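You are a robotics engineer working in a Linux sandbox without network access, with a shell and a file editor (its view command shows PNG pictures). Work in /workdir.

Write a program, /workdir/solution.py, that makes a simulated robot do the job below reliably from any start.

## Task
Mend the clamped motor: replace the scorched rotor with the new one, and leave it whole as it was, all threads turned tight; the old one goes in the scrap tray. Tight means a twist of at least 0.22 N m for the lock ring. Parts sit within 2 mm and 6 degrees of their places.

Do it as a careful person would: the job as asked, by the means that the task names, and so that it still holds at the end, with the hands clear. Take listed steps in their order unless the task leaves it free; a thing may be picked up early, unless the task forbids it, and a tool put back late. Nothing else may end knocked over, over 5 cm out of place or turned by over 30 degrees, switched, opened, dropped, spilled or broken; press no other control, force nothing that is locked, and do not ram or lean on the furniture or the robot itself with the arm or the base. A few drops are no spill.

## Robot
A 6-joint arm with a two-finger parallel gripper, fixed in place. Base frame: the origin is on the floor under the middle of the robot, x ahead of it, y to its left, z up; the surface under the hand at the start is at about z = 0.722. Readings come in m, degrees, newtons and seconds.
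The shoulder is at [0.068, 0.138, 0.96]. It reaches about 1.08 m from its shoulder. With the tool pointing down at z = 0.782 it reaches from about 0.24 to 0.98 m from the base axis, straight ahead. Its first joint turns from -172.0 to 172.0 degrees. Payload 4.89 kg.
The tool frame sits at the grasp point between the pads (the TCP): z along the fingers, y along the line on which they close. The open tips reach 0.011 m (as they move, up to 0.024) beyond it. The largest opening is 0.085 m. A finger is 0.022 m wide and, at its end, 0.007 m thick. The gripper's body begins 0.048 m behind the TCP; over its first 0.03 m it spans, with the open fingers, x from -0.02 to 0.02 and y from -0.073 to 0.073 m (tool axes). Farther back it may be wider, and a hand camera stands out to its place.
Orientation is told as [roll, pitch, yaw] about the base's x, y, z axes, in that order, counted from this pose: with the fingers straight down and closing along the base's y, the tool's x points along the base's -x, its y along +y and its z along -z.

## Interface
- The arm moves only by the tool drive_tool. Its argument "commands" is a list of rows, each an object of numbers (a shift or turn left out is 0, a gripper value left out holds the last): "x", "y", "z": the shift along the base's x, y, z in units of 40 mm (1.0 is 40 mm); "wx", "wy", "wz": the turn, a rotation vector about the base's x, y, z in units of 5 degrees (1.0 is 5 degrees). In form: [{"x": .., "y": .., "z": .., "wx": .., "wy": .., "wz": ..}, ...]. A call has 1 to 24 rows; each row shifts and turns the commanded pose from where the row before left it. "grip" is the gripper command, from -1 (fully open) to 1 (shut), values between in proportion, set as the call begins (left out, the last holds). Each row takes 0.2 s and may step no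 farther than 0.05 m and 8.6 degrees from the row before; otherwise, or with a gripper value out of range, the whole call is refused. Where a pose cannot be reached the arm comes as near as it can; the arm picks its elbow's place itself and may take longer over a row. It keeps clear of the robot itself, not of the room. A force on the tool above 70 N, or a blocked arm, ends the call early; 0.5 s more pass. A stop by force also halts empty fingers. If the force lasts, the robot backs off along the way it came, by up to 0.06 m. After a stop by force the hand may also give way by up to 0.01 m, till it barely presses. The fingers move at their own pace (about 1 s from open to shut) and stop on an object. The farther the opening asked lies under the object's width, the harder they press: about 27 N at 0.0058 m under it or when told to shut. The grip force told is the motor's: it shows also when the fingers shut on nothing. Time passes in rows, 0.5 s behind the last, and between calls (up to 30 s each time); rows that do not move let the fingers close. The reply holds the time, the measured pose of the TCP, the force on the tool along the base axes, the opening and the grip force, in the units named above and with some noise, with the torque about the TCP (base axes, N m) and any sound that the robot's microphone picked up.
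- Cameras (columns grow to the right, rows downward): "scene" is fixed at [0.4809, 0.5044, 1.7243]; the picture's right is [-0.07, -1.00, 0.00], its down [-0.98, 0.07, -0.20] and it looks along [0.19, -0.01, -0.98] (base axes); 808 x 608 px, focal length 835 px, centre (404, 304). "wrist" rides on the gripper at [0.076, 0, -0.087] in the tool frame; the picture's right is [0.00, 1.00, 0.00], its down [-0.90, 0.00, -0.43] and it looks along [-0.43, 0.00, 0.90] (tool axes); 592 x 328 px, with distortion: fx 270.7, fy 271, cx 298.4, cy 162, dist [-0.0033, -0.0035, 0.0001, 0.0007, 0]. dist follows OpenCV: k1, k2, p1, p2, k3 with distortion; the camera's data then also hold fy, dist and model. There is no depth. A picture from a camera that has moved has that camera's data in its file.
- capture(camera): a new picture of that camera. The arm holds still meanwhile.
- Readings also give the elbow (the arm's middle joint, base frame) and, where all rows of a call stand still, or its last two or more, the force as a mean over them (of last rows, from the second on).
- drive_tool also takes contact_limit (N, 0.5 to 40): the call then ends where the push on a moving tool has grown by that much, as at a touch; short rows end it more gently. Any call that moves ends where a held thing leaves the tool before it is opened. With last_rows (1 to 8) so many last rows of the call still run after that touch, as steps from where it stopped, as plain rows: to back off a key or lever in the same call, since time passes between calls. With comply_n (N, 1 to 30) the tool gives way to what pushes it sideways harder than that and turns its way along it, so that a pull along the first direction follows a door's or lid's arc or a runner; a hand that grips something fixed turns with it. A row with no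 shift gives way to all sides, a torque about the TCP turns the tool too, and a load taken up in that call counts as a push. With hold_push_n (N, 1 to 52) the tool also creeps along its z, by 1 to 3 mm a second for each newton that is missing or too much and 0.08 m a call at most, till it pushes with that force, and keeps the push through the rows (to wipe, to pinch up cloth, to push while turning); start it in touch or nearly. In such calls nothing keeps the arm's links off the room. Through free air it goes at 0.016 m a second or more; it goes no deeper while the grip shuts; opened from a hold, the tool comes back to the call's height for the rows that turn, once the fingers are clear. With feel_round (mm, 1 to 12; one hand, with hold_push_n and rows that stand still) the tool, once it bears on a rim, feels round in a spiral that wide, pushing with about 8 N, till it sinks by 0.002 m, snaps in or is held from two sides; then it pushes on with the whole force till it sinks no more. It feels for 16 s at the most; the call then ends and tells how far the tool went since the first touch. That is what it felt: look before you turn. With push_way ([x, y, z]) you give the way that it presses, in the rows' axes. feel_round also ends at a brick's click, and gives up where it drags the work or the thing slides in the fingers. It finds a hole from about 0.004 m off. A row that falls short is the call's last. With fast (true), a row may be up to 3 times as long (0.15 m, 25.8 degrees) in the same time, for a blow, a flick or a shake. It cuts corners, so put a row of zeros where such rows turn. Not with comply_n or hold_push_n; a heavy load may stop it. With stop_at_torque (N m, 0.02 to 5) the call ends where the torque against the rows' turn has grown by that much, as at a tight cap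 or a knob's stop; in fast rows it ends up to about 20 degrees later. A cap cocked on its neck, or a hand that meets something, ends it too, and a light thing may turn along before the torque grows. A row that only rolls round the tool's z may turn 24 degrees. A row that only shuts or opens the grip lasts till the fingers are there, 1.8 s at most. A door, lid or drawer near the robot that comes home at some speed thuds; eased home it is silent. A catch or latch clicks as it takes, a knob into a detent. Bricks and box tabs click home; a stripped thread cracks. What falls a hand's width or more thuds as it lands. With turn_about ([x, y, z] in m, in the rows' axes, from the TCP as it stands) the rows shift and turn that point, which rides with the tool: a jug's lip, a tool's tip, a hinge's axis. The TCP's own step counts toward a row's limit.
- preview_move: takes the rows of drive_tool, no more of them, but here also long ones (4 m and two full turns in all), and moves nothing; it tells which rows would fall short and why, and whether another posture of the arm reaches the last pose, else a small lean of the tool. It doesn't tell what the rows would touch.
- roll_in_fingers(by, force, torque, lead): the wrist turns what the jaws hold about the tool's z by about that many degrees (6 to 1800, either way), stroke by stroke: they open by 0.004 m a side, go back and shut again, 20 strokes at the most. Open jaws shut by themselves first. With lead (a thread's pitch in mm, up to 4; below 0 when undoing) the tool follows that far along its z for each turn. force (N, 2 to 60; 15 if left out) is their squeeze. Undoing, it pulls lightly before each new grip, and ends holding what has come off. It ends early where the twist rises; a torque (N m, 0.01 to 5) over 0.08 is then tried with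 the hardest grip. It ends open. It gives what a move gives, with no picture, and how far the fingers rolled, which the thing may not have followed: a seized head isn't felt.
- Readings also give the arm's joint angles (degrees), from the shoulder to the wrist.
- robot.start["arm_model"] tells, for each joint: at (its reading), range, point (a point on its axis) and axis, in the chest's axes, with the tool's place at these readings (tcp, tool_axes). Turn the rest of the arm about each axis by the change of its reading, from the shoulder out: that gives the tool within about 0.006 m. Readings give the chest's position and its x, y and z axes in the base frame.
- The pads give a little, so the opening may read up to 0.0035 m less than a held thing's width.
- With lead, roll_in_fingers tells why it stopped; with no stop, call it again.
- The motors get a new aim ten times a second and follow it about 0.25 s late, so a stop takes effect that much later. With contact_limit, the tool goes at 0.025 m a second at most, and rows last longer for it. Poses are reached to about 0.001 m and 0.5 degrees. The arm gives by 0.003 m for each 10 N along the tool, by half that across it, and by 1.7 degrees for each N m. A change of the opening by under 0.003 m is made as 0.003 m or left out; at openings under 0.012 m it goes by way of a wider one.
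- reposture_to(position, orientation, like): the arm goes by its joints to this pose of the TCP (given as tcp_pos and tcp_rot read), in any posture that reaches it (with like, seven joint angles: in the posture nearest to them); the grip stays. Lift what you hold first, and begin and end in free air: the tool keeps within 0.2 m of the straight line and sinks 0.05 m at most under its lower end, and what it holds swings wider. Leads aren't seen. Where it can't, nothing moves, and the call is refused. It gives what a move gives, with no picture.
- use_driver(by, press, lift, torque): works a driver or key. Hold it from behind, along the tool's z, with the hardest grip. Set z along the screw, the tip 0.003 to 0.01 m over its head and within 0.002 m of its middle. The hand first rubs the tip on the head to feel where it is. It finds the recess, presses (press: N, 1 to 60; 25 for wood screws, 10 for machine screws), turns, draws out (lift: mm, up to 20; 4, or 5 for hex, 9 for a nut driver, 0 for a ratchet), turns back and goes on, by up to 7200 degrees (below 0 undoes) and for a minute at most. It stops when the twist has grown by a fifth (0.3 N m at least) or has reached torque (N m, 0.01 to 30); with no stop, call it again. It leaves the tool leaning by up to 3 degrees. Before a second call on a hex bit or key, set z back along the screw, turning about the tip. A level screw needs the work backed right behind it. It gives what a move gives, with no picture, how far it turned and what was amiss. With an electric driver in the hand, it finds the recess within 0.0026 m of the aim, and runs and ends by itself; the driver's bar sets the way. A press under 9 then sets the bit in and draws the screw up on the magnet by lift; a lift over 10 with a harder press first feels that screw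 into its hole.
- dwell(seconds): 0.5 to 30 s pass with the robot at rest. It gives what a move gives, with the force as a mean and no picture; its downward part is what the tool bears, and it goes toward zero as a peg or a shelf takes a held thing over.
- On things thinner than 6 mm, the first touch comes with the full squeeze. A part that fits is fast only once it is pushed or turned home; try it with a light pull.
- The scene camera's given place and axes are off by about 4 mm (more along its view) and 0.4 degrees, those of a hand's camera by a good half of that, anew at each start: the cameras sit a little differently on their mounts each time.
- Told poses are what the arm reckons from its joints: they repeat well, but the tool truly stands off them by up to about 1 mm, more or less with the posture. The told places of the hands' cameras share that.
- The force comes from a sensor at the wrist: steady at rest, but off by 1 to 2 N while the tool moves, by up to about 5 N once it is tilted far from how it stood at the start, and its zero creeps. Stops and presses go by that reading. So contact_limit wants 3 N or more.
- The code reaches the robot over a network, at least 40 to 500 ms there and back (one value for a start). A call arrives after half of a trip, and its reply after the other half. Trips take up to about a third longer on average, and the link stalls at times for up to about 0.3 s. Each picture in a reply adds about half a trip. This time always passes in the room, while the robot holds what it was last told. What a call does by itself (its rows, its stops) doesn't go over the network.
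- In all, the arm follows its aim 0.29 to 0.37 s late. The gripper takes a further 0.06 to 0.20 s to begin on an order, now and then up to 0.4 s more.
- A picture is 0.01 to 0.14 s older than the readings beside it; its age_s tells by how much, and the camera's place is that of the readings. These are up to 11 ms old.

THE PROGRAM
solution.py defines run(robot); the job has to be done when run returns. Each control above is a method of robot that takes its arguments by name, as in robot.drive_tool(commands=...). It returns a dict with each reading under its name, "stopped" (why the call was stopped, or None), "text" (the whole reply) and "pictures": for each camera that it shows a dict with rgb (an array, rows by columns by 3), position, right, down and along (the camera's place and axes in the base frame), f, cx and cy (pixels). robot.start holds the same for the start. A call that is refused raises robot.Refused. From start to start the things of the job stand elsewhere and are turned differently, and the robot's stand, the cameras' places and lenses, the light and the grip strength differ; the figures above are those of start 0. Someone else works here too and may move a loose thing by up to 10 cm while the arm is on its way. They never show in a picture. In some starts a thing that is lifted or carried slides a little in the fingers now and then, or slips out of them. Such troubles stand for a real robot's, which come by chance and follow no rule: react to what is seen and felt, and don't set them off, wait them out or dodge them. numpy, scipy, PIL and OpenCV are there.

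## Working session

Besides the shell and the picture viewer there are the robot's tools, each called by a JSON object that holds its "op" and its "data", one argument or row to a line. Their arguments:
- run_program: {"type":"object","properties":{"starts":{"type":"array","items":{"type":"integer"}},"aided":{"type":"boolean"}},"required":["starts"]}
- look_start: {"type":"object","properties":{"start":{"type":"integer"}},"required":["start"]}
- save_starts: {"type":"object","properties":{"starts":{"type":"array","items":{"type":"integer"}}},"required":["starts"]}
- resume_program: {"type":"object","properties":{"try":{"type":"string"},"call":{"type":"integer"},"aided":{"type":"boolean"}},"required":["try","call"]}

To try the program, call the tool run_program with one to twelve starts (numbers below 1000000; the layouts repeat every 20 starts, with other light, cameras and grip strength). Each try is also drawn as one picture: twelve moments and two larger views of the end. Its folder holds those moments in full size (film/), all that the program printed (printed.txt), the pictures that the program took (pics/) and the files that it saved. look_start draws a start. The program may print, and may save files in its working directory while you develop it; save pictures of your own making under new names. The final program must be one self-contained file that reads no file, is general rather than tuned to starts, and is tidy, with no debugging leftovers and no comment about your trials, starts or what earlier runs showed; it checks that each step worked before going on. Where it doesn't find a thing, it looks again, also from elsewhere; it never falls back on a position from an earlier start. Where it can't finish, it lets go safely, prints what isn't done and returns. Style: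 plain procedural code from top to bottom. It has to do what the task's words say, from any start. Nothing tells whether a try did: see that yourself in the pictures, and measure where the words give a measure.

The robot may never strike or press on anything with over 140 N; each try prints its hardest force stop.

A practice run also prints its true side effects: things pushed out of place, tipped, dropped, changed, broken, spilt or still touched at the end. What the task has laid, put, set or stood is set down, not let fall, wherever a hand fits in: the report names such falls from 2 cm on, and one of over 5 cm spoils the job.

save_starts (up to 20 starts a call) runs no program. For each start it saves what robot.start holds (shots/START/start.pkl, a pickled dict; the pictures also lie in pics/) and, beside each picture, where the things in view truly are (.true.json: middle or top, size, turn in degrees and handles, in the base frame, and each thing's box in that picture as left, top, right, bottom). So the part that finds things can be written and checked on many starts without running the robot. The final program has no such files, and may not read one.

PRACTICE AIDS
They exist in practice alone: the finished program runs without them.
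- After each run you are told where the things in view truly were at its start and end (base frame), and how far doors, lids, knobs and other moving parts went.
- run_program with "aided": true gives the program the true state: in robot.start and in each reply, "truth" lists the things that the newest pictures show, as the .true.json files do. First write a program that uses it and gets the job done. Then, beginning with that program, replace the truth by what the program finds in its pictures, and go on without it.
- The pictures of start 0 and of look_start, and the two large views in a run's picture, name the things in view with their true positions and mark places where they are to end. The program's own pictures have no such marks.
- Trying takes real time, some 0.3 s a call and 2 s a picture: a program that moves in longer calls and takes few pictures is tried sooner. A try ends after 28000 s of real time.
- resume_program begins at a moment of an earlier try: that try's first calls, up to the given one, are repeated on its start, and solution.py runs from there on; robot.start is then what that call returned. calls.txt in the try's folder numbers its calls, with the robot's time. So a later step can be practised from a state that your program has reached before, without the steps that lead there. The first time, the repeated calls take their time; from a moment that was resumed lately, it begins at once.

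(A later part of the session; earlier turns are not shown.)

View /tmp/o.png

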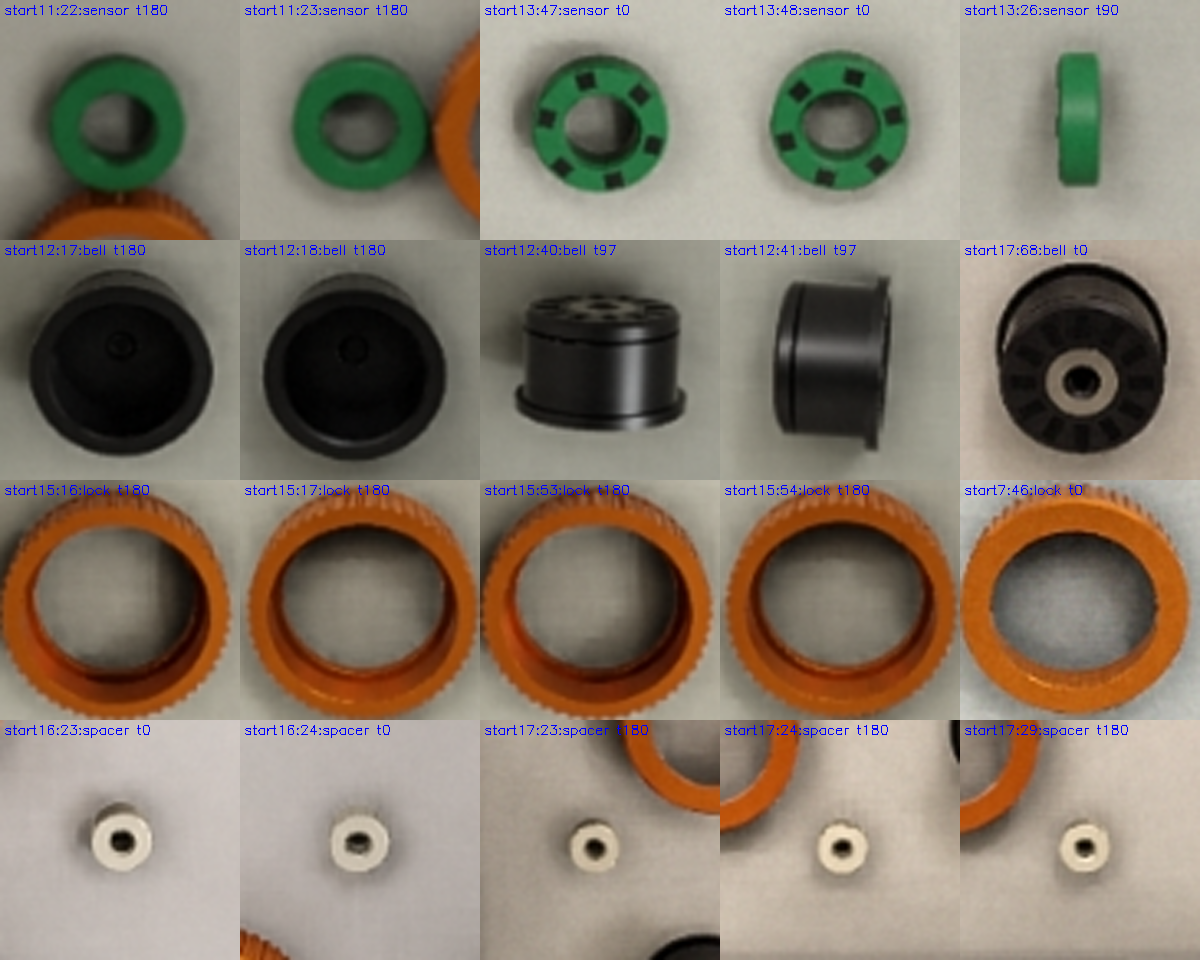

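```bash
cd /workdir; wc -l src/*.py dev/*.py; cat src/a_vision.py
```

```text
   237 src/a_vision.py
   386 src/b_motion.py
   458 src/c_job.py
    14 dev/anom.py
    17 dev/crops.py
    16 dev/e1.py
    21 dev/e10.py
    13 dev/e11.py
    70 dev/e12.py
     8 dev/e2.py
     9 dev/e3.py
    18 dev/e4.py
     6 dev/e5.py
    13 dev/e6.py
    20 dev/e7.py
    19 dev/e8.py
    10 dev/e9.py
    10 dev/ed.py
    17 dev/lg.py
    49 dev/lib.py
    56 dev/lib2.py
     8 dev/mont.py
    14 dev/ov.py
    13 dev/pm.py
     7 dev/shapes.py
    13 dev/sheet.py
   130 dev/sol_e12.py
    21 dev/stats.py
    17 dev/sum.py
    23 dev/t1.py
    11 dev/t2.py
    31 dev/t3.py
    25 dev/t4.py
    16 dev/t5.py
    25 dev/t6.py
    11 dev/t7.py
    18 dev/t8.py
    68 dev/tail.py
    10 dev/tv.py
    58 dev/vis0.py
  1986 total
"""Mend the clamped motor.

The lock ring, end bell, sensor ring and spacer are taken off and parked on the table, the
scorched rotor is laid in the scrap tray, the new rotor goes in, the parts go back in reverse
order and the ring is turned tight.  Things are found by their colour and measured by fitting
their outlines to the pictures.  Lengths are in m and angles in degrees, unless noted.
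"""
from itertools import chain

import cv2
import numpy as np
from scipy.optimize import least_squares
from scipy.spatial.transform import Rotation

TABLE = 0.722
BENCH_MIDDLE = np.array([0.68, 0.25, TABLE])
UP = np.array([0.0, 0.0, 1.0])
UPRIGHT = np.eye(3)

# Shapes, in mm about the thing's own axis and middle (a rotor's middle is its brass collar).
#   solids: (inner radius, outer radius, bottom, top)     rims: (radius, height) of round edges
#   paint: (colour, radius, height)                       blob: (colour, radius) as seen from afar
ROTOR = dict(
    solids=[(0, 2.5, 6, 32.5), (0, 7.9, -6, 6), (0, 9.8, -56, -6)],
    rims=[(7.8, 6), (2.5, 32.2), (9.3, -5.6), (2.5, 6.8), (9.7, -55.6)],
    blob=("brass", 9))
COLLAR = [("brass", 5.5, 4.9), ("brass", 6.7, 0)]
SHAPES = {
    "motor": dict(
        solids=[(0, 3.3, 0, 13), (0, 18.5, -24, 0), (0, 25.7, -32, -17), (0, 21, -60, -32)],
        rims=[(7.9, 0.2), (18.4, -1.1), (25.2, -16.9), (25.7, -31.8)],
        paint=[("orange", 22.5, -17), ("pale", 6, 0), ("black", 13, 0)], blob=("orange", 26)),
    "lock ring": dict(
        solids=[(21.3, 25.7, -7.5, 7.5), (19, 25.7, 5, 7.5)],
        rims=[(25.2, 7.1), (19.1, 7.3), (25.7, -7.2), (21.3, -7.4)],
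        paint=[("orange", 22.3, 7.5), ("orange", 25.7, 1), ("orange", 23.5, -7.5)],
        blob=("orange", 26)),
    "end bell": dict(
        solids=[(3.5, 18.5, -12, 12), (3.5, 20.9, -12, -9)],
        rims=[(8, 12.2), (18.3, 10.8), (20.5, -11.5), (4, 12.2), (20.8, -9.2)],
        paint=[("black", 13, 12), ("pale", 6, 12), ("black", 18.5, 2), ("black", 19.5, -12)],
        blob=("black", 21)),
    "sensor ring": dict(
        solids=[(8.3, 15.7, -4.5, 4.5)],
        rims=[(15.6, 4), (8.5, 4), (15.4, -4.1), (8.6, -3.7)],
        paint=[("green", 9.8, 4.5), ("green", 15.7, 1), ("green", 12.5, -4.5)], blob=("green", 16)),
    "spacer": dict(
        solids=[(2.6, 6.8, -4, 4)],
        rims=[(6.8, 4), (2.55, 3.7), (6.7, -3.9), (2.55, -3.9)],
        paint=[("cream", 4.8, 4), ("cream", 6.8, 0), ("cream", 4.8, -4)], blob=("cream", 8)),
    "old rotor": dict(ROTOR, paint=COLLAR + [("brown", 8.6, height) for height in (-14, -32, -48)]),
    "new rotor": dict(ROTOR, paint=COLLAR + [("steel", 8.6, height) for height in (-14, -32, -48)]),
    "rotor top": dict(
        solids=ROTOR["solids"][:2], rims=[(7.8, 6), (7.9, -5.8), (2.5, 32.2), (2.5, 6.8)],
        paint=COLLAR[:1], blob=("brass", 9)),
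    "tray": dict(box=(69.5, 44.5, 12), blob=("red", 55)),
}

# The loose parts, in m.  width: across the pads; foot: from the middle down to the lower end;
# radius: height of the middle when it lies on its side; depth: how far the fingertips reach past
# the middle; seat: height of the middle over the table when it is in the motor; play: how far
# above its seat it may come to rest while it is still held.
PARTS = {
    "lock ring": dict(width=0.052, foot=0.0075, radius=0.0257, depth=0.006, seat=0.0772, play=0.010),
    "end bell": dict(width=0.037, foot=0.012, radius=0.020, depth=0.005, seat=0.090, play=0.005),
    "sensor ring": dict(width=0.0316, foot=0.0045, radius=0.0157, depth=0.0027, seat=0.0825, play=0.005),
    "spacer": dict(width=0.014, foot=0.004, radius=0.0068, depth=0.002, seat=0.092, play=0.005),
    "old rotor": dict(width=0.016, foot=0.0715, radius=0.0098, depth=0.002, seat=0.0815, play=0.025),
    "new rotor": dict(width=0.016, foot=0.0715, radius=0.0098, depth=0.002, seat=0.0815, play=0.025),
}
RINGS = ["lock ring", "end bell", "sensor ring", "spacer"]       # from the outside in
BELL_TOP = 0.102                # heights over the table
SHAFT_TOP = 0.114
STAND_SEAT = 0.0755
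ROTOR_MIDDLE = 0.0195           # from a rotor's collar to the middle of its length

# Ranges of hue, saturation and brightness, with the table taken as white.
COLOURS = {
    "red": (-15, 11, 0.5, 1, 0.15, 9), "orange": (14, 33, 0.55, 1, 0.2, 9),
    "brass": (33, 52, 0.5, 1, 0.2, 9), "green": (105, 170, 0.22, 1, 0.1, 9),
    "cream": (25, 80, 0.04, 0.25, 0.35, 9), "pale": (-60, 300, 0, 0.25, 0.3, 9),
    "black": (-60, 300, 0, 0.45, 0, 0.22), "brown": (2, 45, 0.25, 0.8, 0.07, 0.5),
    "steel": (-60, 300, 0, 0.2, 0.25, 0.82), "bare": (-60, 300, 0, 0.12, 0.6, 9),
}


# ---------------------------------------------------------------- seeing

def make_view(picture):
    """A picture made ready for measuring: its camera, its slopes and its colour masks."""
    lens = np.array([[picture["f"], 0, picture["cx"]],
                     [0, picture.get("fy", picture["f"]), picture["cy"]], [0, 0, 1.0]])
    rgb = np.asarray(picture["rgb"], np.float32)
    if picture.get("dist") is not None:
        maps = cv2.initUndistortRectifyMap(lens, np.array(picture["dist"], float), None, lens,
                                           rgb.shape[1::-1], cv2.CV_32FC1)
        rgb = cv2.remap(rgb, *maps, cv2.INTER_LINEAR, borderMode=cv2.BORDER_REPLICATE)
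    smooth = cv2.GaussianBlur(np.sqrt(rgb + 10), (0, 0), 0.7)
    slopes = np.dstack([np.gradient(smooth, axis=1), np.gradient(smooth, axis=0)])
    grey = rgb[::4, ::4].reshape(-1, 3)
    grey = grey[grey.min(1) >= 0.7 * grey.max(1)]
    white = np.median(grey[grey.sum(1) >= np.percentile(grey.sum(1), 40)], axis=0)
    hue, sat, value = cv2.split(cv2.cvtColor(cv2.GaussianBlur(rgb, (0, 0), 0.8) / white,
                                             cv2.COLOR_RGB2HSV))
    hue = (hue + 60) % 360 - 60
    masks = {name: ((hue >= h0) & (hue <= h1) & (sat >= s0) & (sat <= s1)
                    & (value >= v0) & (value <= v1)).astype(np.float32)
             for name, (h0, h1, s0, s1, v0, v1) in COLOURS.items()}
    return dict(lens=lens, slopes=slopes, masks=masks, eye=np.array(picture["position"], float),
                axes=np.array([picture["right"], picture["down"], picture["along"]], float))


def remounted(view, mount):
    """The view with its camera shifted by mount[:3] and turned by mount[3:], in its own axes."""
    return dict(view, eye=view["eye"] + mount[:3] @ view["axes"],
                axes=Rotation.from_rotvec(mount[3:], degrees=True).as_matrix() @ view["axes"])


def project(view, points):
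    seen = (points - view["eye"]) @ (view["lens"] @ view["axes"]).T
    return seen[..., :2] / np.maximum(seen[..., 2:], 1e-3)


def sample(image, pixels):
    return cv2.remap(image, pixels.astype(np.float32), None, cv2.INTER_LINEAR)


def circle(radius, height):
    angles = np.linspace(0, 2 * np.pi, 4 * int(np.clip(radius, 6, 16)), endpoint=False)
    return np.column_stack([radius * np.cos(angles), radius * np.sin(angles), height + 0 * angles])


def unhidden(points, solids, eye):
    """Which of a shape's points are not covered by the shape itself."""
    rays = (eye - points) / np.linalg.norm(eye - points, axis=1, keepdims=True)
    path = points[:, None] + rays[:, None] * np.geomspace(1.2, 120, 60)[:, None]
    radius, height = np.hypot(path[..., 0], path[..., 1]), path[..., 2]
    free = np.ones(len(points), bool)
    for inner, outer, low, high in solids:
        free &= ~((radius > (inner + 0.6 if inner else -1)) & (radius < outer - 0.6)
                  & (height > low + 0.5) & (height < high - 0.5)).any(1)
    return free


def outline(shape, eye):
    """Edge points (in runs of four) and coloured points of a shape as seen from eye."""
    if "box" in shape:
        x, y, z = shape["box"]
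        edges, inside = [], []
        for side in np.array([[x, 0, 0], [-x, 0, 0], [0, y, 0], [0, -y, 0]]):
            span = np.array([x - 8, y - 8, 0]) * (side == 0)
            line = side + np.linspace(-span, span, 24)
            edges += [line + z * UP] + [line - z * UP] * int(eye @ side > side @ side)
            inside.append(line * 0.9 + z * UP)
        return np.vstack(edges) / 1000, [("red", np.vstack(inside) / 1000)]
    edges = [circle(*rim) for rim in shape["rims"]]
    for _, outer, low, high in shape["solids"]:
        if high - low > 7 and np.hypot(*eye[:2]) > 2 * outer:
            for side in (-1, 1):
                angle = np.arctan2(eye[1], eye[0]) + side * np.arccos(outer / np.hypot(*eye[:2]))
                foot = outer * np.array([np.cos(angle), np.sin(angle), 0])
                edges.append(np.linspace(foot + (low + 1) * UP, foot + (high - 1) * UP,
                                         4 * int(1 + (high - low) / 16)))
    edges = np.vstack(edges)
    edges = edges[np.repeat(unhidden(edges, shape["solids"], eye).reshape(-1, 4).all(1), 4)]
    paint = [(colour, circle(radius, height)) for colour, radius, height in shape["paint"]]
    paint = [(colour, ring[unhidden(ring, shape["solids"], eye)] / 1000) for colour, ring in paint]
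    return edges / 1000, [(colour, ring) for colour, ring in paint if len(ring)]


def likeness(view, name, centres, turns):
    """For each pose of a thing, how strong its edges are and what share has its colours."""
    edges, paint = outline(SHAPES[name], 1000 * (view["eye"] - centres[0]) @ turns[0])
    if "jaws" in view:
        by_pads = (abs(edges @ turns[0].T @ view["jaws"]) > 0.8) & (edges[:, 2] > -0.02)
        edges = edges[np.repeat(by_pads.reshape(-1, 4).sum(1) < 2, 4)]
    pixels = project(view, centres[:, None] + edges @ turns.transpose(0, 2, 1))
    slope = sample(view["slopes"], pixels).reshape(len(centres), -1, 4, 6).mean(2)
    along = pixels[:, 3::4] - pixels[:, ::4]
    along /= np.linalg.norm(along, axis=2, keepdims=True) + 1e-9
    across = slope[..., :3] * along[..., 1:] - slope[..., 3:] * along[..., :1]
    hits = [sample(view["masks"][colour],
                   project(view, centres[:, None] + ring @ turns.transpose(0, 2, 1)))
            for colour, ring in paint]
    return (np.log1p(np.linalg.norm(across, axis=2) / 0.3).mean(1),
            np.hstack(hits).mean(1) if hits else np.zeros(len(centres)))


def fit(views, name, centre, turn=UPRIGHT, shifts=(), swings=()):
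    """The pose that suits the views best, within the given shifts and rotation vectors."""
    freedom = np.array([[*shift, 0, 0, 0] for shift in shifts]
                       + [[0, 0, 0, *swing] for swing in swings])
    random = np.random.default_rng(0)
    best = np.zeros((1, len(freedom)))
    for spread, count, keep in ((1, 300 * len(freedom) ** 2, 30), (0.25, 600, 12), (0.1, 400, 5),
                                (0.04, 300, 2), (0.015, 200, 1)):
        tries = best[random.integers(len(best), size=count)]
        tries = np.vstack([best, tries + random.uniform(-spread, spread, tries.shape)])
        steps = tries @ freedom
        centres = centre + steps[:, :3]
        turns = Rotation.from_rotvec(steps[:, 3:], degrees=True).as_matrix() @ turn
        edge, colour = np.mean([likeness(view, name, centres, turns) for view in views], axis=0)
        order = np.argsort(-edge - colour)[:keep]
        best = tries[order]
    i = order[0]
    return dict(centre=centres[i], turn=turns[i], edge=edge[i], colour=colour[i],
                score=edge[i] + colour[i])


def level(reach):
    return [[reach, 0, 0], [0, reach, 0]]


def turned(yaw, tilt=0):
    """Axes that are tilted toward +x and then turned about the vertical."""
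    return Rotation.from_euler("yz", [tilt, yaw], degrees=True).as_matrix()


def yaw_and_tilt(pose):
    x, y, z = pose["turn"][:, 2]
    return np.degrees(np.arctan2(y, x)), np.degrees(np.arctan2(np.hypot(x, y), z))


def apart(a, b):
    return np.hypot(a[0] - b[0], a[1] - b[1])


def blobs(view, name, height):
    """Places at this height that show a patch of the thing's colour and size, likeliest first."""
    colour, radius = SHAPES[name]["blob"]
    x, y = np.meshgrid(np.arange(0.2, 1.1, 0.002), np.arange(-0.4, 0.9, 0.002))
    plane = np.dstack([x, y, np.full_like(x, height)])
    mask = sample(view["masks"][colour], project(view, plane))
    contrast = (cv2.GaussianBlur(mask, (0, 0), radius * 0.45)
                - cv2.GaussianBlur(mask, (0, 0), radius * 0.9))
    peaks = (contrast > 0.04) & (contrast == cv2.dilate(contrast, np.ones((radius, radius))))
    return plane[peaks][np.argsort(-contrast[peaks])]
```

```bash
cd /workdir; cat src/b_motion.py; cat dev/tail.py; cat dev/build.sh dev/ed.py dev/lg.py
```

```text
# ---------------------------------------------------------------- moving

# A hand pose is (place of the TCP, yaw, pitch).  The pads always close along a level line; a
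# positive pitch leans the hand so that its camera comes up.
DOWN = np.diag([-1.0, 1.0, -1.0])
OPEN = 0.085
job = {}


def hand_turn(yaw, pitch):
    return turned(yaw, pitch) @ DOWN


def tcp():
    return np.array(job["reply"]["tcp_pos"], float)


def tool_turn():
    return Rotation.from_euler("xyz", job["reply"]["tcp_rot"], degrees=True).as_matrix() @ DOWN


def gap():
    return job["reply"]["finger_gap"]


def finger_reach(opening):
    """How far the fingertips stand out beyond the TCP."""
    return np.interp(opening, [0.014, 0.032, 0.042, 0.052, 0.06, 0.07, 0.085],
                     [0.024, 0.0232, 0.022, 0.0204, 0.0188, 0.016, 0.0106])


def aim_from_readings():
    """Takes the measured pose as the commanded one."""
    turn, joints = tool_turn(), job["reply"]["joint angles"]
    wound = joints[0] - joints[-1]
    yaw = wound + (np.degrees(np.arctan2(-turn[0, 1], turn[1, 1])) - wound + 180) % 360 - 180
    x, _, z = turned(yaw).T @ turn[:, 2]
    job.update(aim=(tcp(), yaw, np.degrees(np.arctan2(-x, -z))), aim_turn=turn)


def rows_through(poses, step, swing=7):
    rows, (place, yaw, pitch), turn = [], job["aim"], job["aim_turn"]
    for goal, goal_yaw, goal_pitch in poses:
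        askew = Rotation.from_matrix(turn @ hand_turn(yaw, pitch).T).as_rotvec(degrees=True)
        angle = np.hypot(goal_yaw - yaw, goal_pitch - pitch) + np.linalg.norm(askew)
        count = int(np.ceil(max(np.linalg.norm(goal - place) / step, angle / swing, 1)))
        for share in np.arange(1, count + 1) / count:
            after = (Rotation.from_rotvec(askew * (1 - share), degrees=True).as_matrix()
                     @ hand_turn(yaw + share * (goal_yaw - yaw), pitch + share * (goal_pitch - pitch)))
            spin = Rotation.from_matrix(after @ turn.T).as_rotvec(degrees=True)
            rows.append(dict(zip(("x", "y", "z", "wx", "wy", "wz"),
                                 map(float, [*(goal - place) / count / 0.04, *spin / 5]))))
            turn = after
        place, yaw, pitch = goal, goal_yaw, goal_pitch
    return rows


def set_gap(opening):
    job["reply"] = job["robot"].drive_tool(commands=[{}], grip=float(max(-1, 1 - 2 * opening / OPEN)))


def check_still_held():
    held = job["held"]
    if held and (gap() < held["gap"] - 0.004 or "left the tool" in str(job["reply"]["stopped"])):
        set_gap(0)
        aim_from_readings()
        job["places"][held["name"]] = dict(centre=tcp(), turn=UPRIGHT, lost=True)
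        job["held"] = dict(held, gap=gap()) if gap() > 0.003 else None
        raise RuntimeError(f"the {held['name']} slipped")


def move(*poses, step=0.035, touch=None):
    """Goes through the hand poses.  With touch (N), tells whether something was met on the way."""
    rows = rows_through(poses, step)
    options = {"contact_limit": touch} if touch else {}
    for first in range(0, len(rows), 24):
        job["reply"] = job["robot"].drive_tool(commands=rows[first:first + 24], **options)
        if job["reply"]["stopped"]:
            break
    stopped = job["reply"]["stopped"]
    place, yaw, pitch = poses[-1]
    turn = hand_turn(yaw, pitch)
    short = (np.linalg.norm(tcp() - place) > 0.004
             or Rotation.from_matrix(turn @ tool_turn().T).magnitude() > np.radians(2))
    if stopped or short:
        aim_from_readings()
    else:
        job.update(aim=(place + 0.4 * (tcp() - place), yaw, pitch), aim_turn=turn)
    check_still_held()
    if touch and "force" in str(stopped):
        return True
    if stopped or np.linalg.norm(tcp() - place) > 0.012:
        raise RuntimeError(f"the arm did not get there ({stopped})")
    if short:
        job["reply"] = job["robot"].drive_tool(commands=rows_through(poses[-1:], step))
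        aim_from_readings()
        check_still_held()
    return False


def feel_to(place, yaw, pitch, touch=4):
    """Goes slowly until it touches something; tells whether it did."""
    return move((place, yaw, pitch), touch=touch,
                step=max(0.003, np.linalg.norm(place - job["aim"][0]) / 23))


def rise(height, step=0.035):
    place, yaw, pitch = job["aim"]
    move((place + height * UP, yaw, pitch), step=step)


def route(place, yaw, pitch):
    """Up, across above everything on the table, and down."""
    here, here_yaw, here_pitch = job["aim"]
    if apart(here, place) < 0.006 and abs(yaw - here_yaw) + abs(pitch - here_pitch) < 10:
        return [(place, yaw, pitch)]
    held = job["held"]
    hanging = held and "rotor" in held["name"] and held["angle"] + min(here_pitch, pitch) < 70
    cruise = TABLE + (0.215 if hanging else 0.165)
    poses = [(np.array([*here[:2], cruise]), here_yaw, here_pitch)] * int(here[2] < cruise - 0.005)
    poses += [(np.array([*place[:2], max(cruise, place[2])]), yaw, pitch)]
    return poses + [(place, yaw, pitch)] * int(place[2] < cruise)


def travel(place, yaw=0, pitch=0):
    move(*route(place, yaw, pitch))


def reachable(place, yaw, pitch):
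    rows = rows_through(route(place, yaw, pitch), step=0.15, swing=25)
    return "every row" in job["robot"].preview_move(commands=rows[:24])["text"]


def roll(by, force, lead, **limit):
    job["reply"] = job["robot"].roll_in_fingers(by=by, force=force, lead=lead, **limit)
    aim_from_readings()
    return str(job["reply"]["stopped"] or "")


def look(camera="wrist"):
    view = make_view(job["robot"].capture(camera=camera)["pictures"][camera])
    return remounted(view, job["mount"]) if camera == "wrist" else view


# ---------------------------------------------------------------- keeping clear

def obstacles(*but):
    """The known things as upright cylinders: x, y, radius, top."""
    x, y, _ = job["motor"]
    things = [(x, y, 0.027, SHAFT_TOP), (x, y, 0.045, 0.04), (x, y, 0.062, 0.008),
              (*job["stand"][:2], 0.015, 0.04), (*job["stand"][:2], 0.034, 0.006), *job["bumps"]]
    for name, pose in job["places"].items():
        if name in but or pose.get("lost"):
            continue
        if name == "tray":
            rim = [(u, v, 0) for u in np.linspace(-0.067, 0.067, 13) for v in (-0.042, 0.042)]
            rim += [(u, v, 0) for u in (-0.067, 0.067) for v in np.linspace(-0.03, 0.03, 7)]
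            things += [(*(pose["centre"] + pose["turn"] @ point)[:2], 0.004, 0.024) for point in rim]
            continue
        part = PARTS[name]
        for along in np.linspace(-0.06, 0.024, 6) if "rotor" in name else [0]:
            x, y, z = pose["centre"] + along * pose["turn"][:, 2]
            things.append((x, y, part["radius"], z - TABLE + min(part["foot"], 0.012)))
    return np.array(things) + [0, 0, 0, TABLE]


def clearance(place, yaw, pitch, opening, things):
    """The least distance between the hand, taken as a set of balls, and the things."""
    half, tip = opening / 2, finger_reach(opening)
    balls = [(0, 0, -0.08, 0.035), (0, 0, -0.13, 0.045), (0, 0, -0.19, 0.05), (0.076, 0, -0.095, 0.03)]
    for side in (-1, 1):
        balls += [(x, side * (half + 0.004), tip - 0.004, 0.004) for x in (-0.007, 0, 0.007)]
        balls += [(0, side * (half + 0.009), 0, 0.012), (0, side * (half + 0.02), -0.03, 0.016),
                  (0, side * 0.052, -0.065, 0.022)]
    balls = np.array(balls)
    centres = (place + balls[:, :3] @ hand_turn(yaw, pitch).T)[:, None]
    beside = np.linalg.norm(centres[..., :2] - things[:, :2], axis=2) - things[:, 2]
    above = centres[..., 2] - things[:, 3]
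    return (np.hypot(beside.clip(0), above.clip(0)) - balls[:, 3:]).min()


def roomiest(name, poses, need=-1, but=()):
    """Of hand poses in the order of preference, the one that has room and is in reach, or None."""
    things = obstacles(name, *but)
    room = np.array([min(clearance(*pose, PARTS[name]["width"] + 0.014, things), 0.008)
                     for pose in poses])
    for i in np.argsort(-room, kind="stable")[:40]:
        if room[i] > need and reachable(*poses[i]):
            return poses[i]
    return None


def free_spots(name, margin=0):
    """Bare places on the table on the near side of the motor, the nearest first."""
    x, y = np.meshgrid(np.arange(-0.3, -0.1, 0.0125), np.arange(-0.25, 0.251, 0.0125))
    spots = np.column_stack([x.ravel(), y.ravel(), 0 * x.ravel()]) + job["motor"]
    around = np.vstack([circle(radius, 0) for radius in (6, 20, 35, 50)]) / 1000
    bare = sample(job["survey"]["masks"]["bare"], project(job["survey"], spots[:, None] + around))
    things = obstacles(name)
    room = (np.linalg.norm(spots[:, None, :2] - things[:, :2], axis=2) - things[:, 2]).min(1)
    spots = spots[(bare.min(1) > 0.5) & (room > PARTS[name]["radius"] + 0.03 + margin)]
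    return spots[np.argsort([apart(spot, job["motor"]) for spot in spots])]


# ---------------------------------------------------------------- finding things

def outlooks(around):
    """Views of the table: from the fixed camera, then from the hand at one place after another."""
    yield look("scene")
    for x, y in ((-0.05, 0), (-0.22, 0), (-0.15, 0.2), (0.03, 0.17), (0.08, -0.03), (0.03, -0.2),
                 (-0.18, -0.2)):
        place = np.array([around[0] + x, around[1] + y, TABLE + 0.31])
        if reachable(place, 0, 0):
            travel(place)
            yield look()
            yield look("scene")


def on_the_bench(spot):
    """Whether a place is on the open table, short of the leaflet behind the motor."""
    return spot[0] < job["motor"][0] + 0.14 and apart(spot, job["motor"]) < 0.55


def find(name, height, around, edge):
    """Finds something that stands level at a known height."""
    for view in outlooks(around):
        poses = [fit([view], name, np.array([*spot[:2], height]), turned(yaw), level(0.02),
                     [25 * UP] * (name == "tray"))
                 for spot in blobs(view, name, height)[:6]
                 if name != "rotor top" or (on_the_bench(spot) and apart(spot, around) > 0.05)
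                 for yaw in ((0, 45, 90, 135) if name == "tray" else (0,))]
        poses = [pose for pose in poses if pose["colour"] > 0.8 and pose["edge"] > edge]
        if poses:
            return max(poses, key=lambda pose: pose["score"])
    raise RuntimeError(f"the {name} was not found")


def resting_poses(name):
    """The ways a part can lie: its axes and the height of its middle."""
    part = PARTS[name]
    sides = [(turned(yaw, 90), part["radius"]) for yaw in range(0, 360, 30)]
    return sides + [(turned(0, tilt), part["foot"]) for tilt in (0, 180) if "rotor" not in name]


def chips_show(views, pose):
    """Whether the sensor ring's chips are on the face that this pose has for its top."""
    axis = pose["turn"][:, 2]
    facing = [axis @ (view["eye"] - pose["centre"]) for view in views]
    best = np.argmax(np.abs(facing))
    ring = pose["centre"] + circle(12.5, np.copysign(4.5, facing[best])) / 1000 @ pose["turn"].T
    green = sample(views[best]["masks"]["green"], project(views[best], ring[None])).mean()
    return (green < 0.85) == (facing[best] > 0)


def inspect(name, guess):
    """Measures a part in any attitude from two sides; None if it is not there."""
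    things = obstacles(name)
    place = np.array([*guess[:2], guess[2] + 0.11])
    if min(clearance(place, yaw, 0, OPEN, things) for yaw in (0, 45, 90)) < 0.015:
        place[2] = max(place[2], TABLE + 0.165)
    views, across, anchors = [], [], []
    for yaw in (90, 0):
        if not reachable(place, yaw, 0):
            return None
        travel(place, yaw)
        view = look()
        spots = [spot for spot in blobs(view, name, guess[2]) if apart(spot, guess) < 0.04]
        if not spots:
            return None
        ray = (spots[0] - view["eye"]) / np.linalg.norm(spots[0] - view["eye"])
        views.append(view)
        across.append(np.eye(3) - np.outer(ray, ray))
        anchors.append(across[-1] @ view["eye"])
    centre = np.linalg.solve(sum(across), sum(anchors))
    shape = name
    turns = [turn for turn, _ in resting_poses(name)]
    if "rotor" not in name:
        turns += [turned(yaw, tilt) for tilt in (40, 140) for yaw in range(0, 360, 60)]
    elif centre[2] > TABLE + 0.06:
        shape, turns = "rotor top", [UPRIGHT]
    poses = [fit(views, shape, centre, turn, 0.007 * np.eye(3), 20 * turn.T[:2]) for turn in turns]
    poses = sorted(poses, key=lambda pose: -pose["score"])[:3]
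    pose = max((fit(views, shape, pose["centre"], pose["turn"], 0.003 * np.eye(3), 8 * pose["turn"].T[:2])
                for pose in poses), key=lambda pose: pose["score"])
    if pose["edge"] < 0.95 or pose["colour"] < 0.55:
        return None
    if (name == "spacer" and pose["turn"][2, 2] < 0) or (name == "sensor ring" and not chips_show(views, pose)):
        pose["turn"] = pose["turn"] @ DOWN
    for other in neighbours(name, pose["centre"]):
        known = job["places"][other]
        seen = fit(views, other, known["centre"], known["turn"], level(0.02))
        if seen["edge"] > 1.0 and seen["colour"] > 0.5:
            known["centre"] = seen["centre"]
    return pose


def neighbours(name, centre):
    """The rings that are parked near a place, the nearest first."""
    parked = [(apart(pose["centre"], centre), other) for other, pose in job["places"].items()
              if other in RINGS and other != name and not pose.get("lost")
              and apart(pose["centre"], job["motor"]) > 0.03]
    return [other for distance, other in sorted(parked) if distance < 0.1]


def search(name):
    """Looks for a part that is not where it was left."""
    last = job["places"][name]["centre"]
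    job["places"][name]["lost"] = True
    set_gap(OPEN)
    for holder in [job["motor"]] + [job["stand"]] * (name == "new rotor"):
        pose = apart(last, holder) < 0.05 and inspect(name, holder + PARTS[name]["seat"] * UP)
        if pose:
            return pose
    travel(np.array([min(last[0], job["motor"][0]) - 0.02, last[1], TABLE + 0.24]))
    tried = [pose["centre"] for other, pose in job["places"].items()
             if other != "tray" and not pose.get("lost") and SHAPES[other]["blob"][0] == SHAPES[name]["blob"][0]]
    for view in chain([look()], outlooks(job["motor"])):
        spots = [spot for spot in blobs(view, name, TABLE + 0.01) if on_the_bench(spot)
                 and all(apart(spot, other) > 0.012 for other in tried)]
        poses = [max((fit([view], name, np.array([*spot[:2], TABLE + height]), turn, level(0.012))
                      for turn, height in resting_poses(name)), key=lambda pose: pose["score"])
                 for spot in spots[:8]]
        for guess in sorted(poses, key=lambda pose: -pose["score"])[:3]:
            if guess["edge"] > 0.8 and guess["colour"] > 0.5:
                pose = inspect(name, guess["centre"])
                if pose:
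                    return pose
                tried.append(guess["centre"])
    raise RuntimeError(f"the {name} was not found")


def grip_pose(name, centre, yaw, pitch=0, pad=None):
    """The hand pose that has the point centre at pad: (across the pad, in from its tip)."""
    across, depth = pad or (0, PARTS[name]["depth"])
    inside = [across, 0, finger_reach(PARTS[name]["width"]) - depth]
    return centre - hand_turn(yaw, pitch) @ inside, yaw, pitch


def grip_from_above(name, centre):
    yaws = sorted(range(-120, 121, 15), key=abs)
    return roomiest(name, [grip_pose(name, centre, yaw) for yaw in yaws])


def seat_of(name):
    return job["motor"] + PARTS[name]["seat"] * UP


def seated(name, pose):
    return np.linalg.norm(pose["centre"] - seat_of(name)) < 0.0025


def confirm(name, pose):
    """Hovers over a part that should stand upright here and measures it; None if it is not there."""
    in_motor = apart(pose["centre"], job["motor"]) < 0.005
    grip = grip_pose(name, pose["centre"], 0) if in_motor else grip_from_above(name, pose["centre"])
    if grip is None:
        raise RuntimeError(f"the {name} is out of reach")
    if abs(gap() - PARTS[name]["width"] - 0.014) > 0.003:
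        set_gap(PARTS[name]["width"] + 0.014)
    travel(grip[0] + 0.035 * UP, grip[1])
    found = fit([look()], "rotor top" if "rotor" in name else name, pose["centre"],
                shifts=level(0.006 if in_motor else 0.012))
    edge, colour = (0.85, 0.7) if "rotor" in name else (1.0, 0.45) if in_motor else (1.2, 0.6)
    if found["edge"] < edge or found["colour"] < colour:
        return None
    if in_motor:
        return dict(pose, seen=found["centre"]) if apart(found["centre"], job["motor"]) < 0.0022 else None
    return found


def locate(name):
    """The pose of a part, freshly seen."""
    pose = job["places"][name]
    found = not pose.get("lost") and yaw_and_tilt(pose)[1] == 0 and confirm(name, pose)
    if not found:
        found = search(name)
        if yaw_and_tilt(found)[1] < (8 if name in ("lock ring", "end bell") else 12):
            centre = found["centre"]
            rest = TABLE + (PARTS[name]["seat"] if apart(centre, job["motor"]) < 0.005 else
                            STAND_SEAT if "rotor" in name else PARTS[name]["foot"])
            height = rest if abs(centre[2] - rest) < 0.002 else centre[2]
            found = confirm(name, dict(centre=np.array([*centre[:2], height]), turn=UPRIGHT)) or found
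    job["places"][name] = found
    return found


# ---- dev harness
import pickle, time, traceback, os, sys
FAULT = dict(p=0.35, tumble=0.35, most=3, only=None, seed=0)
_run, _fit = run, fit
def dlog(*a):
    with open('log.txt', 'a') as f: _print(*a, file=f)
NMS = {'lock ring':'lock ring','end bell':'end bell','sensor ring':'sensor ring','spacer':'rotor spacer','old rotor':'scorched rotor','new rotor':'new rotor','motor':'end bell','tray':'scrap tray'}
class Proxy:
    def __init__(s, r):
        s.r=r; s.Refused=r.Refused; s.start=r.start; s.n=0; s.truth=[]; s.calls=0; s.seen=[]; s.faults=0; s.prints=[]
        s.rng=np.random.default_rng(int(1e4*abs(sum(r.start['tcp_pos'])))+FAULT.get('seed',0))
    def __getattr__(s, k):
        def f(**kw):
            st=[fr.name for fr in traceback.extract_stack() if fr.filename.endswith('solution.py') and fr.name not in('f','run','<genexpr>','<module>','wrapped')]
            r=inject(s,kw,st) if k=='drive_tool' and job.get('held') else None
            r=r or getattr(s.r,k)(**kw); s.calls+=1
            if k=='capture':
                s.n+=1; s.truth=r.get('truth',[])
                pickle.dump(dict(job['reply'],pictures=r['pictures'],truth=s.truth,mount=job.get('mount'),stack=st,held=job.get('held'),motor=job.get('motor'),stand=job.get('stand'),places=job.get('places')),open('%03d.pkl'%s.n,'wb'))
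                dlog('  PIC',s.n,kw['camera'],'/'.join(st))
            elif k=='preview_move':
                if 'every' not in r['text']: dlog('  PRE',r['text'][:110])
            else: dlog('%d'%s.calls,'/'.join(st),'t=%.0f'%r['time_s'],r['tcp_pos'],r['tcp_rot'],'F',r['wrist_force'],'gap',r['finger_gap'],(r['stopped'] or '')[:70],[l for l in r['text'].split('\n') if l.startswith(('heard','fingers r'))] or '')
            return r
        return f
def inject(s,kw,st):
    h=job['held']
    if 'travel' not in st or any(h is x for x in s.seen) or s.faults>=FAULT['most']: return None
    s.seen.append(h)
    if FAULT['only'] and h['name'] not in FAULT['only']: return None
    if st[:1]==['let_go'] or 'turn_up' in st or 'rearrange' in st or (st[0],h['name']) in s.seen or s.rng.random()>FAULT['p']: return None
    s.seen.append((st[0],h['name'])); s.faults+=1
    rows=kw['commands']; i=int(s.rng.integers(0,len(rows)+1)); r=None; tumble=s.rng.random()<FAULT['tumble'] and 'rotor' not in h['name']
    if i: r=s.r.drive_tool(commands=rows[:i]); s.calls+=1
    rest=rows[i:i+3] or [{}]
    if tumble and r and r['tcp_pos'][2]>.8 and apart(r['tcp_pos'],job['motor'])>.03:
        a=s.rng.uniform(.5,1.6)*s.rng.choice([-1,1]); r=s.r.drive_tool(commands=[dict(wy=float(a))]*8); s.calls+=1; rest=[{}]
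    if r and r['stopped']: return r
    s.r.drive_tool(commands=rest,grip=float(1-2*(h['gap']+.012)/.085)); s.r.dwell(seconds=1.0); s.calls+=2
    r=dict(s.r.drive_tool(commands=[{}],grip=1.0),stopped='INJECTED: the held thing left the tool')
    dlog('FAULT',h['name'],st[0],'row',i,'of',len(rows),'tumble',tumble,r['tcp_pos']); return r
def fit(views,name,centre,*a,**k):
    p=_fit(views,name,centre,*a,**k); R=job['robot']; e=''
    who=traceback.extract_stack()[-2].name
    if who in('<listcomp>','<genexpr>','inspect','find','search','calibrated'): return p
    for t in R.truth:
        if 'centre' in t and (t['name']==NMS.get(name) or name=='rotor top' and 'rotor'==t['name'][-5:] and apart(t['centre'],centre)<.03):
            c=np.array(t['centre'])+(.0195*p['turn'][:,2] if 'rotor' in name else .012*UP if name=='motor' else 0); e='err %s ttilt %s'%(np.round(1e3*(p['centre']-c),1).tolist(),t.get('tilt'))
    dlog('    FIT',who,name,'edge %.2f col %.2f'%(p['edge'],p['colour']),np.round(p['centre'],4).tolist(),'tilt %.1f'%yaw_and_tilt(p)[1],e); return p
def traced(fn):
    def wrapped(*a,**k):
        r=fn(*a,**k)
        T=a and [(t['centre'],t.get('tilt')) for t in job['robot'].truth if 'centre' in t and t['name']==NMS.get(a[0])]
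        if isinstance(r,dict):
            c=r['centre']-.0195*r['turn'][:,2]*('rotor' in a[0])
            dlog('    RES',fn.__name__,a[0],np.round(c,4).tolist(),'yaw/tilt',np.round(yaw_and_tilt(r)).tolist(),'edge %.2f col %.2f'%(r.get('edge',0),r.get('colour',0)),'true',T)
        else: dlog('    RES',fn.__name__,a[:1],r if r is None else np.round(r,4).tolist(),*(['at',np.round(a[1],3).tolist(),'true',T] if a else []))
        return r
    return wrapped
find,inspect,held_pose=map(traced,(find,inspect,held_pose))
_print=print
def print(*a,**k):
    dlog('PRINT',*a)
    if not a[0].startswith('Trouble'): _print(a[0][:60])
def run(robot):
    _run(Proxy(robot)); dlog('MOUNT',job['mount'].tolist(),np.array(job.get('motor')).tolist())
#!/bin/sh
cd /workdir && cat src/a_vision.py src/b_motion.py src/c_job.py "$@" > solution.py && python3 -c "import ast;ast.parse(open('solution.py').read())" && wc -l solution.py
def sub(path, pairs):
    s=open(path).read()
    for a,b in pairs:
        assert s.count(a)==1,(path,s.count(a),a)
        s=s.replace(a,b)
    open(path,'w').write(s)
def between(path,start,end,new):
    s=open(path).read(); a=s.index(start); b=s.index(end,a) if end else len(s)
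    open(path,'w').write(s[:a]+new+s[b:])
A,B,C='/workdir/src/a_vision.py','/workdir/src/b_motion.py','/workdir/src/c_job.py'
import sys,pickle,glob,re; sys.path.insert(0,'dev')
from tv import *
NMS = {'lock ring':'lock ring','end bell':'end bell','sensor ring':'sensor ring','spacer':'rotor spacer','old rotor':'scorched rotor','new rotor':'new rotor','motor':'end bell','tray':'scrap tray'}
def pic(run,n):
    d=pickle.load(open('runs/%s/%03d.pkl'%(run,int(n)),'rb')); p=list(d['pictures'].values())[0]
    v=make_view(p)
    if d['mount'] is not None and 'wrist' in d['pictures']: v=remounted(v,d['mount'])
    d['rgb']=p['rgb']; d['view']=v; return d
def fits(pattern,*prefixes):
    for f in sorted(sum([glob.glob('runs/%s_start*/log.txt'%p) for p in prefixes],[])):
        n=None
        for l in open(f):
            if l.startswith('  PIC'): n=int(l.split()[1]); st=l.split()[3]
            if re.search(pattern,l): yield f.split('/')[1],n,st,l
def tru(d,name):
    T=[t for t in d['truth'] if t['name']==NMS[name] and 'centre' in t]
    return T[0] if T else None
```

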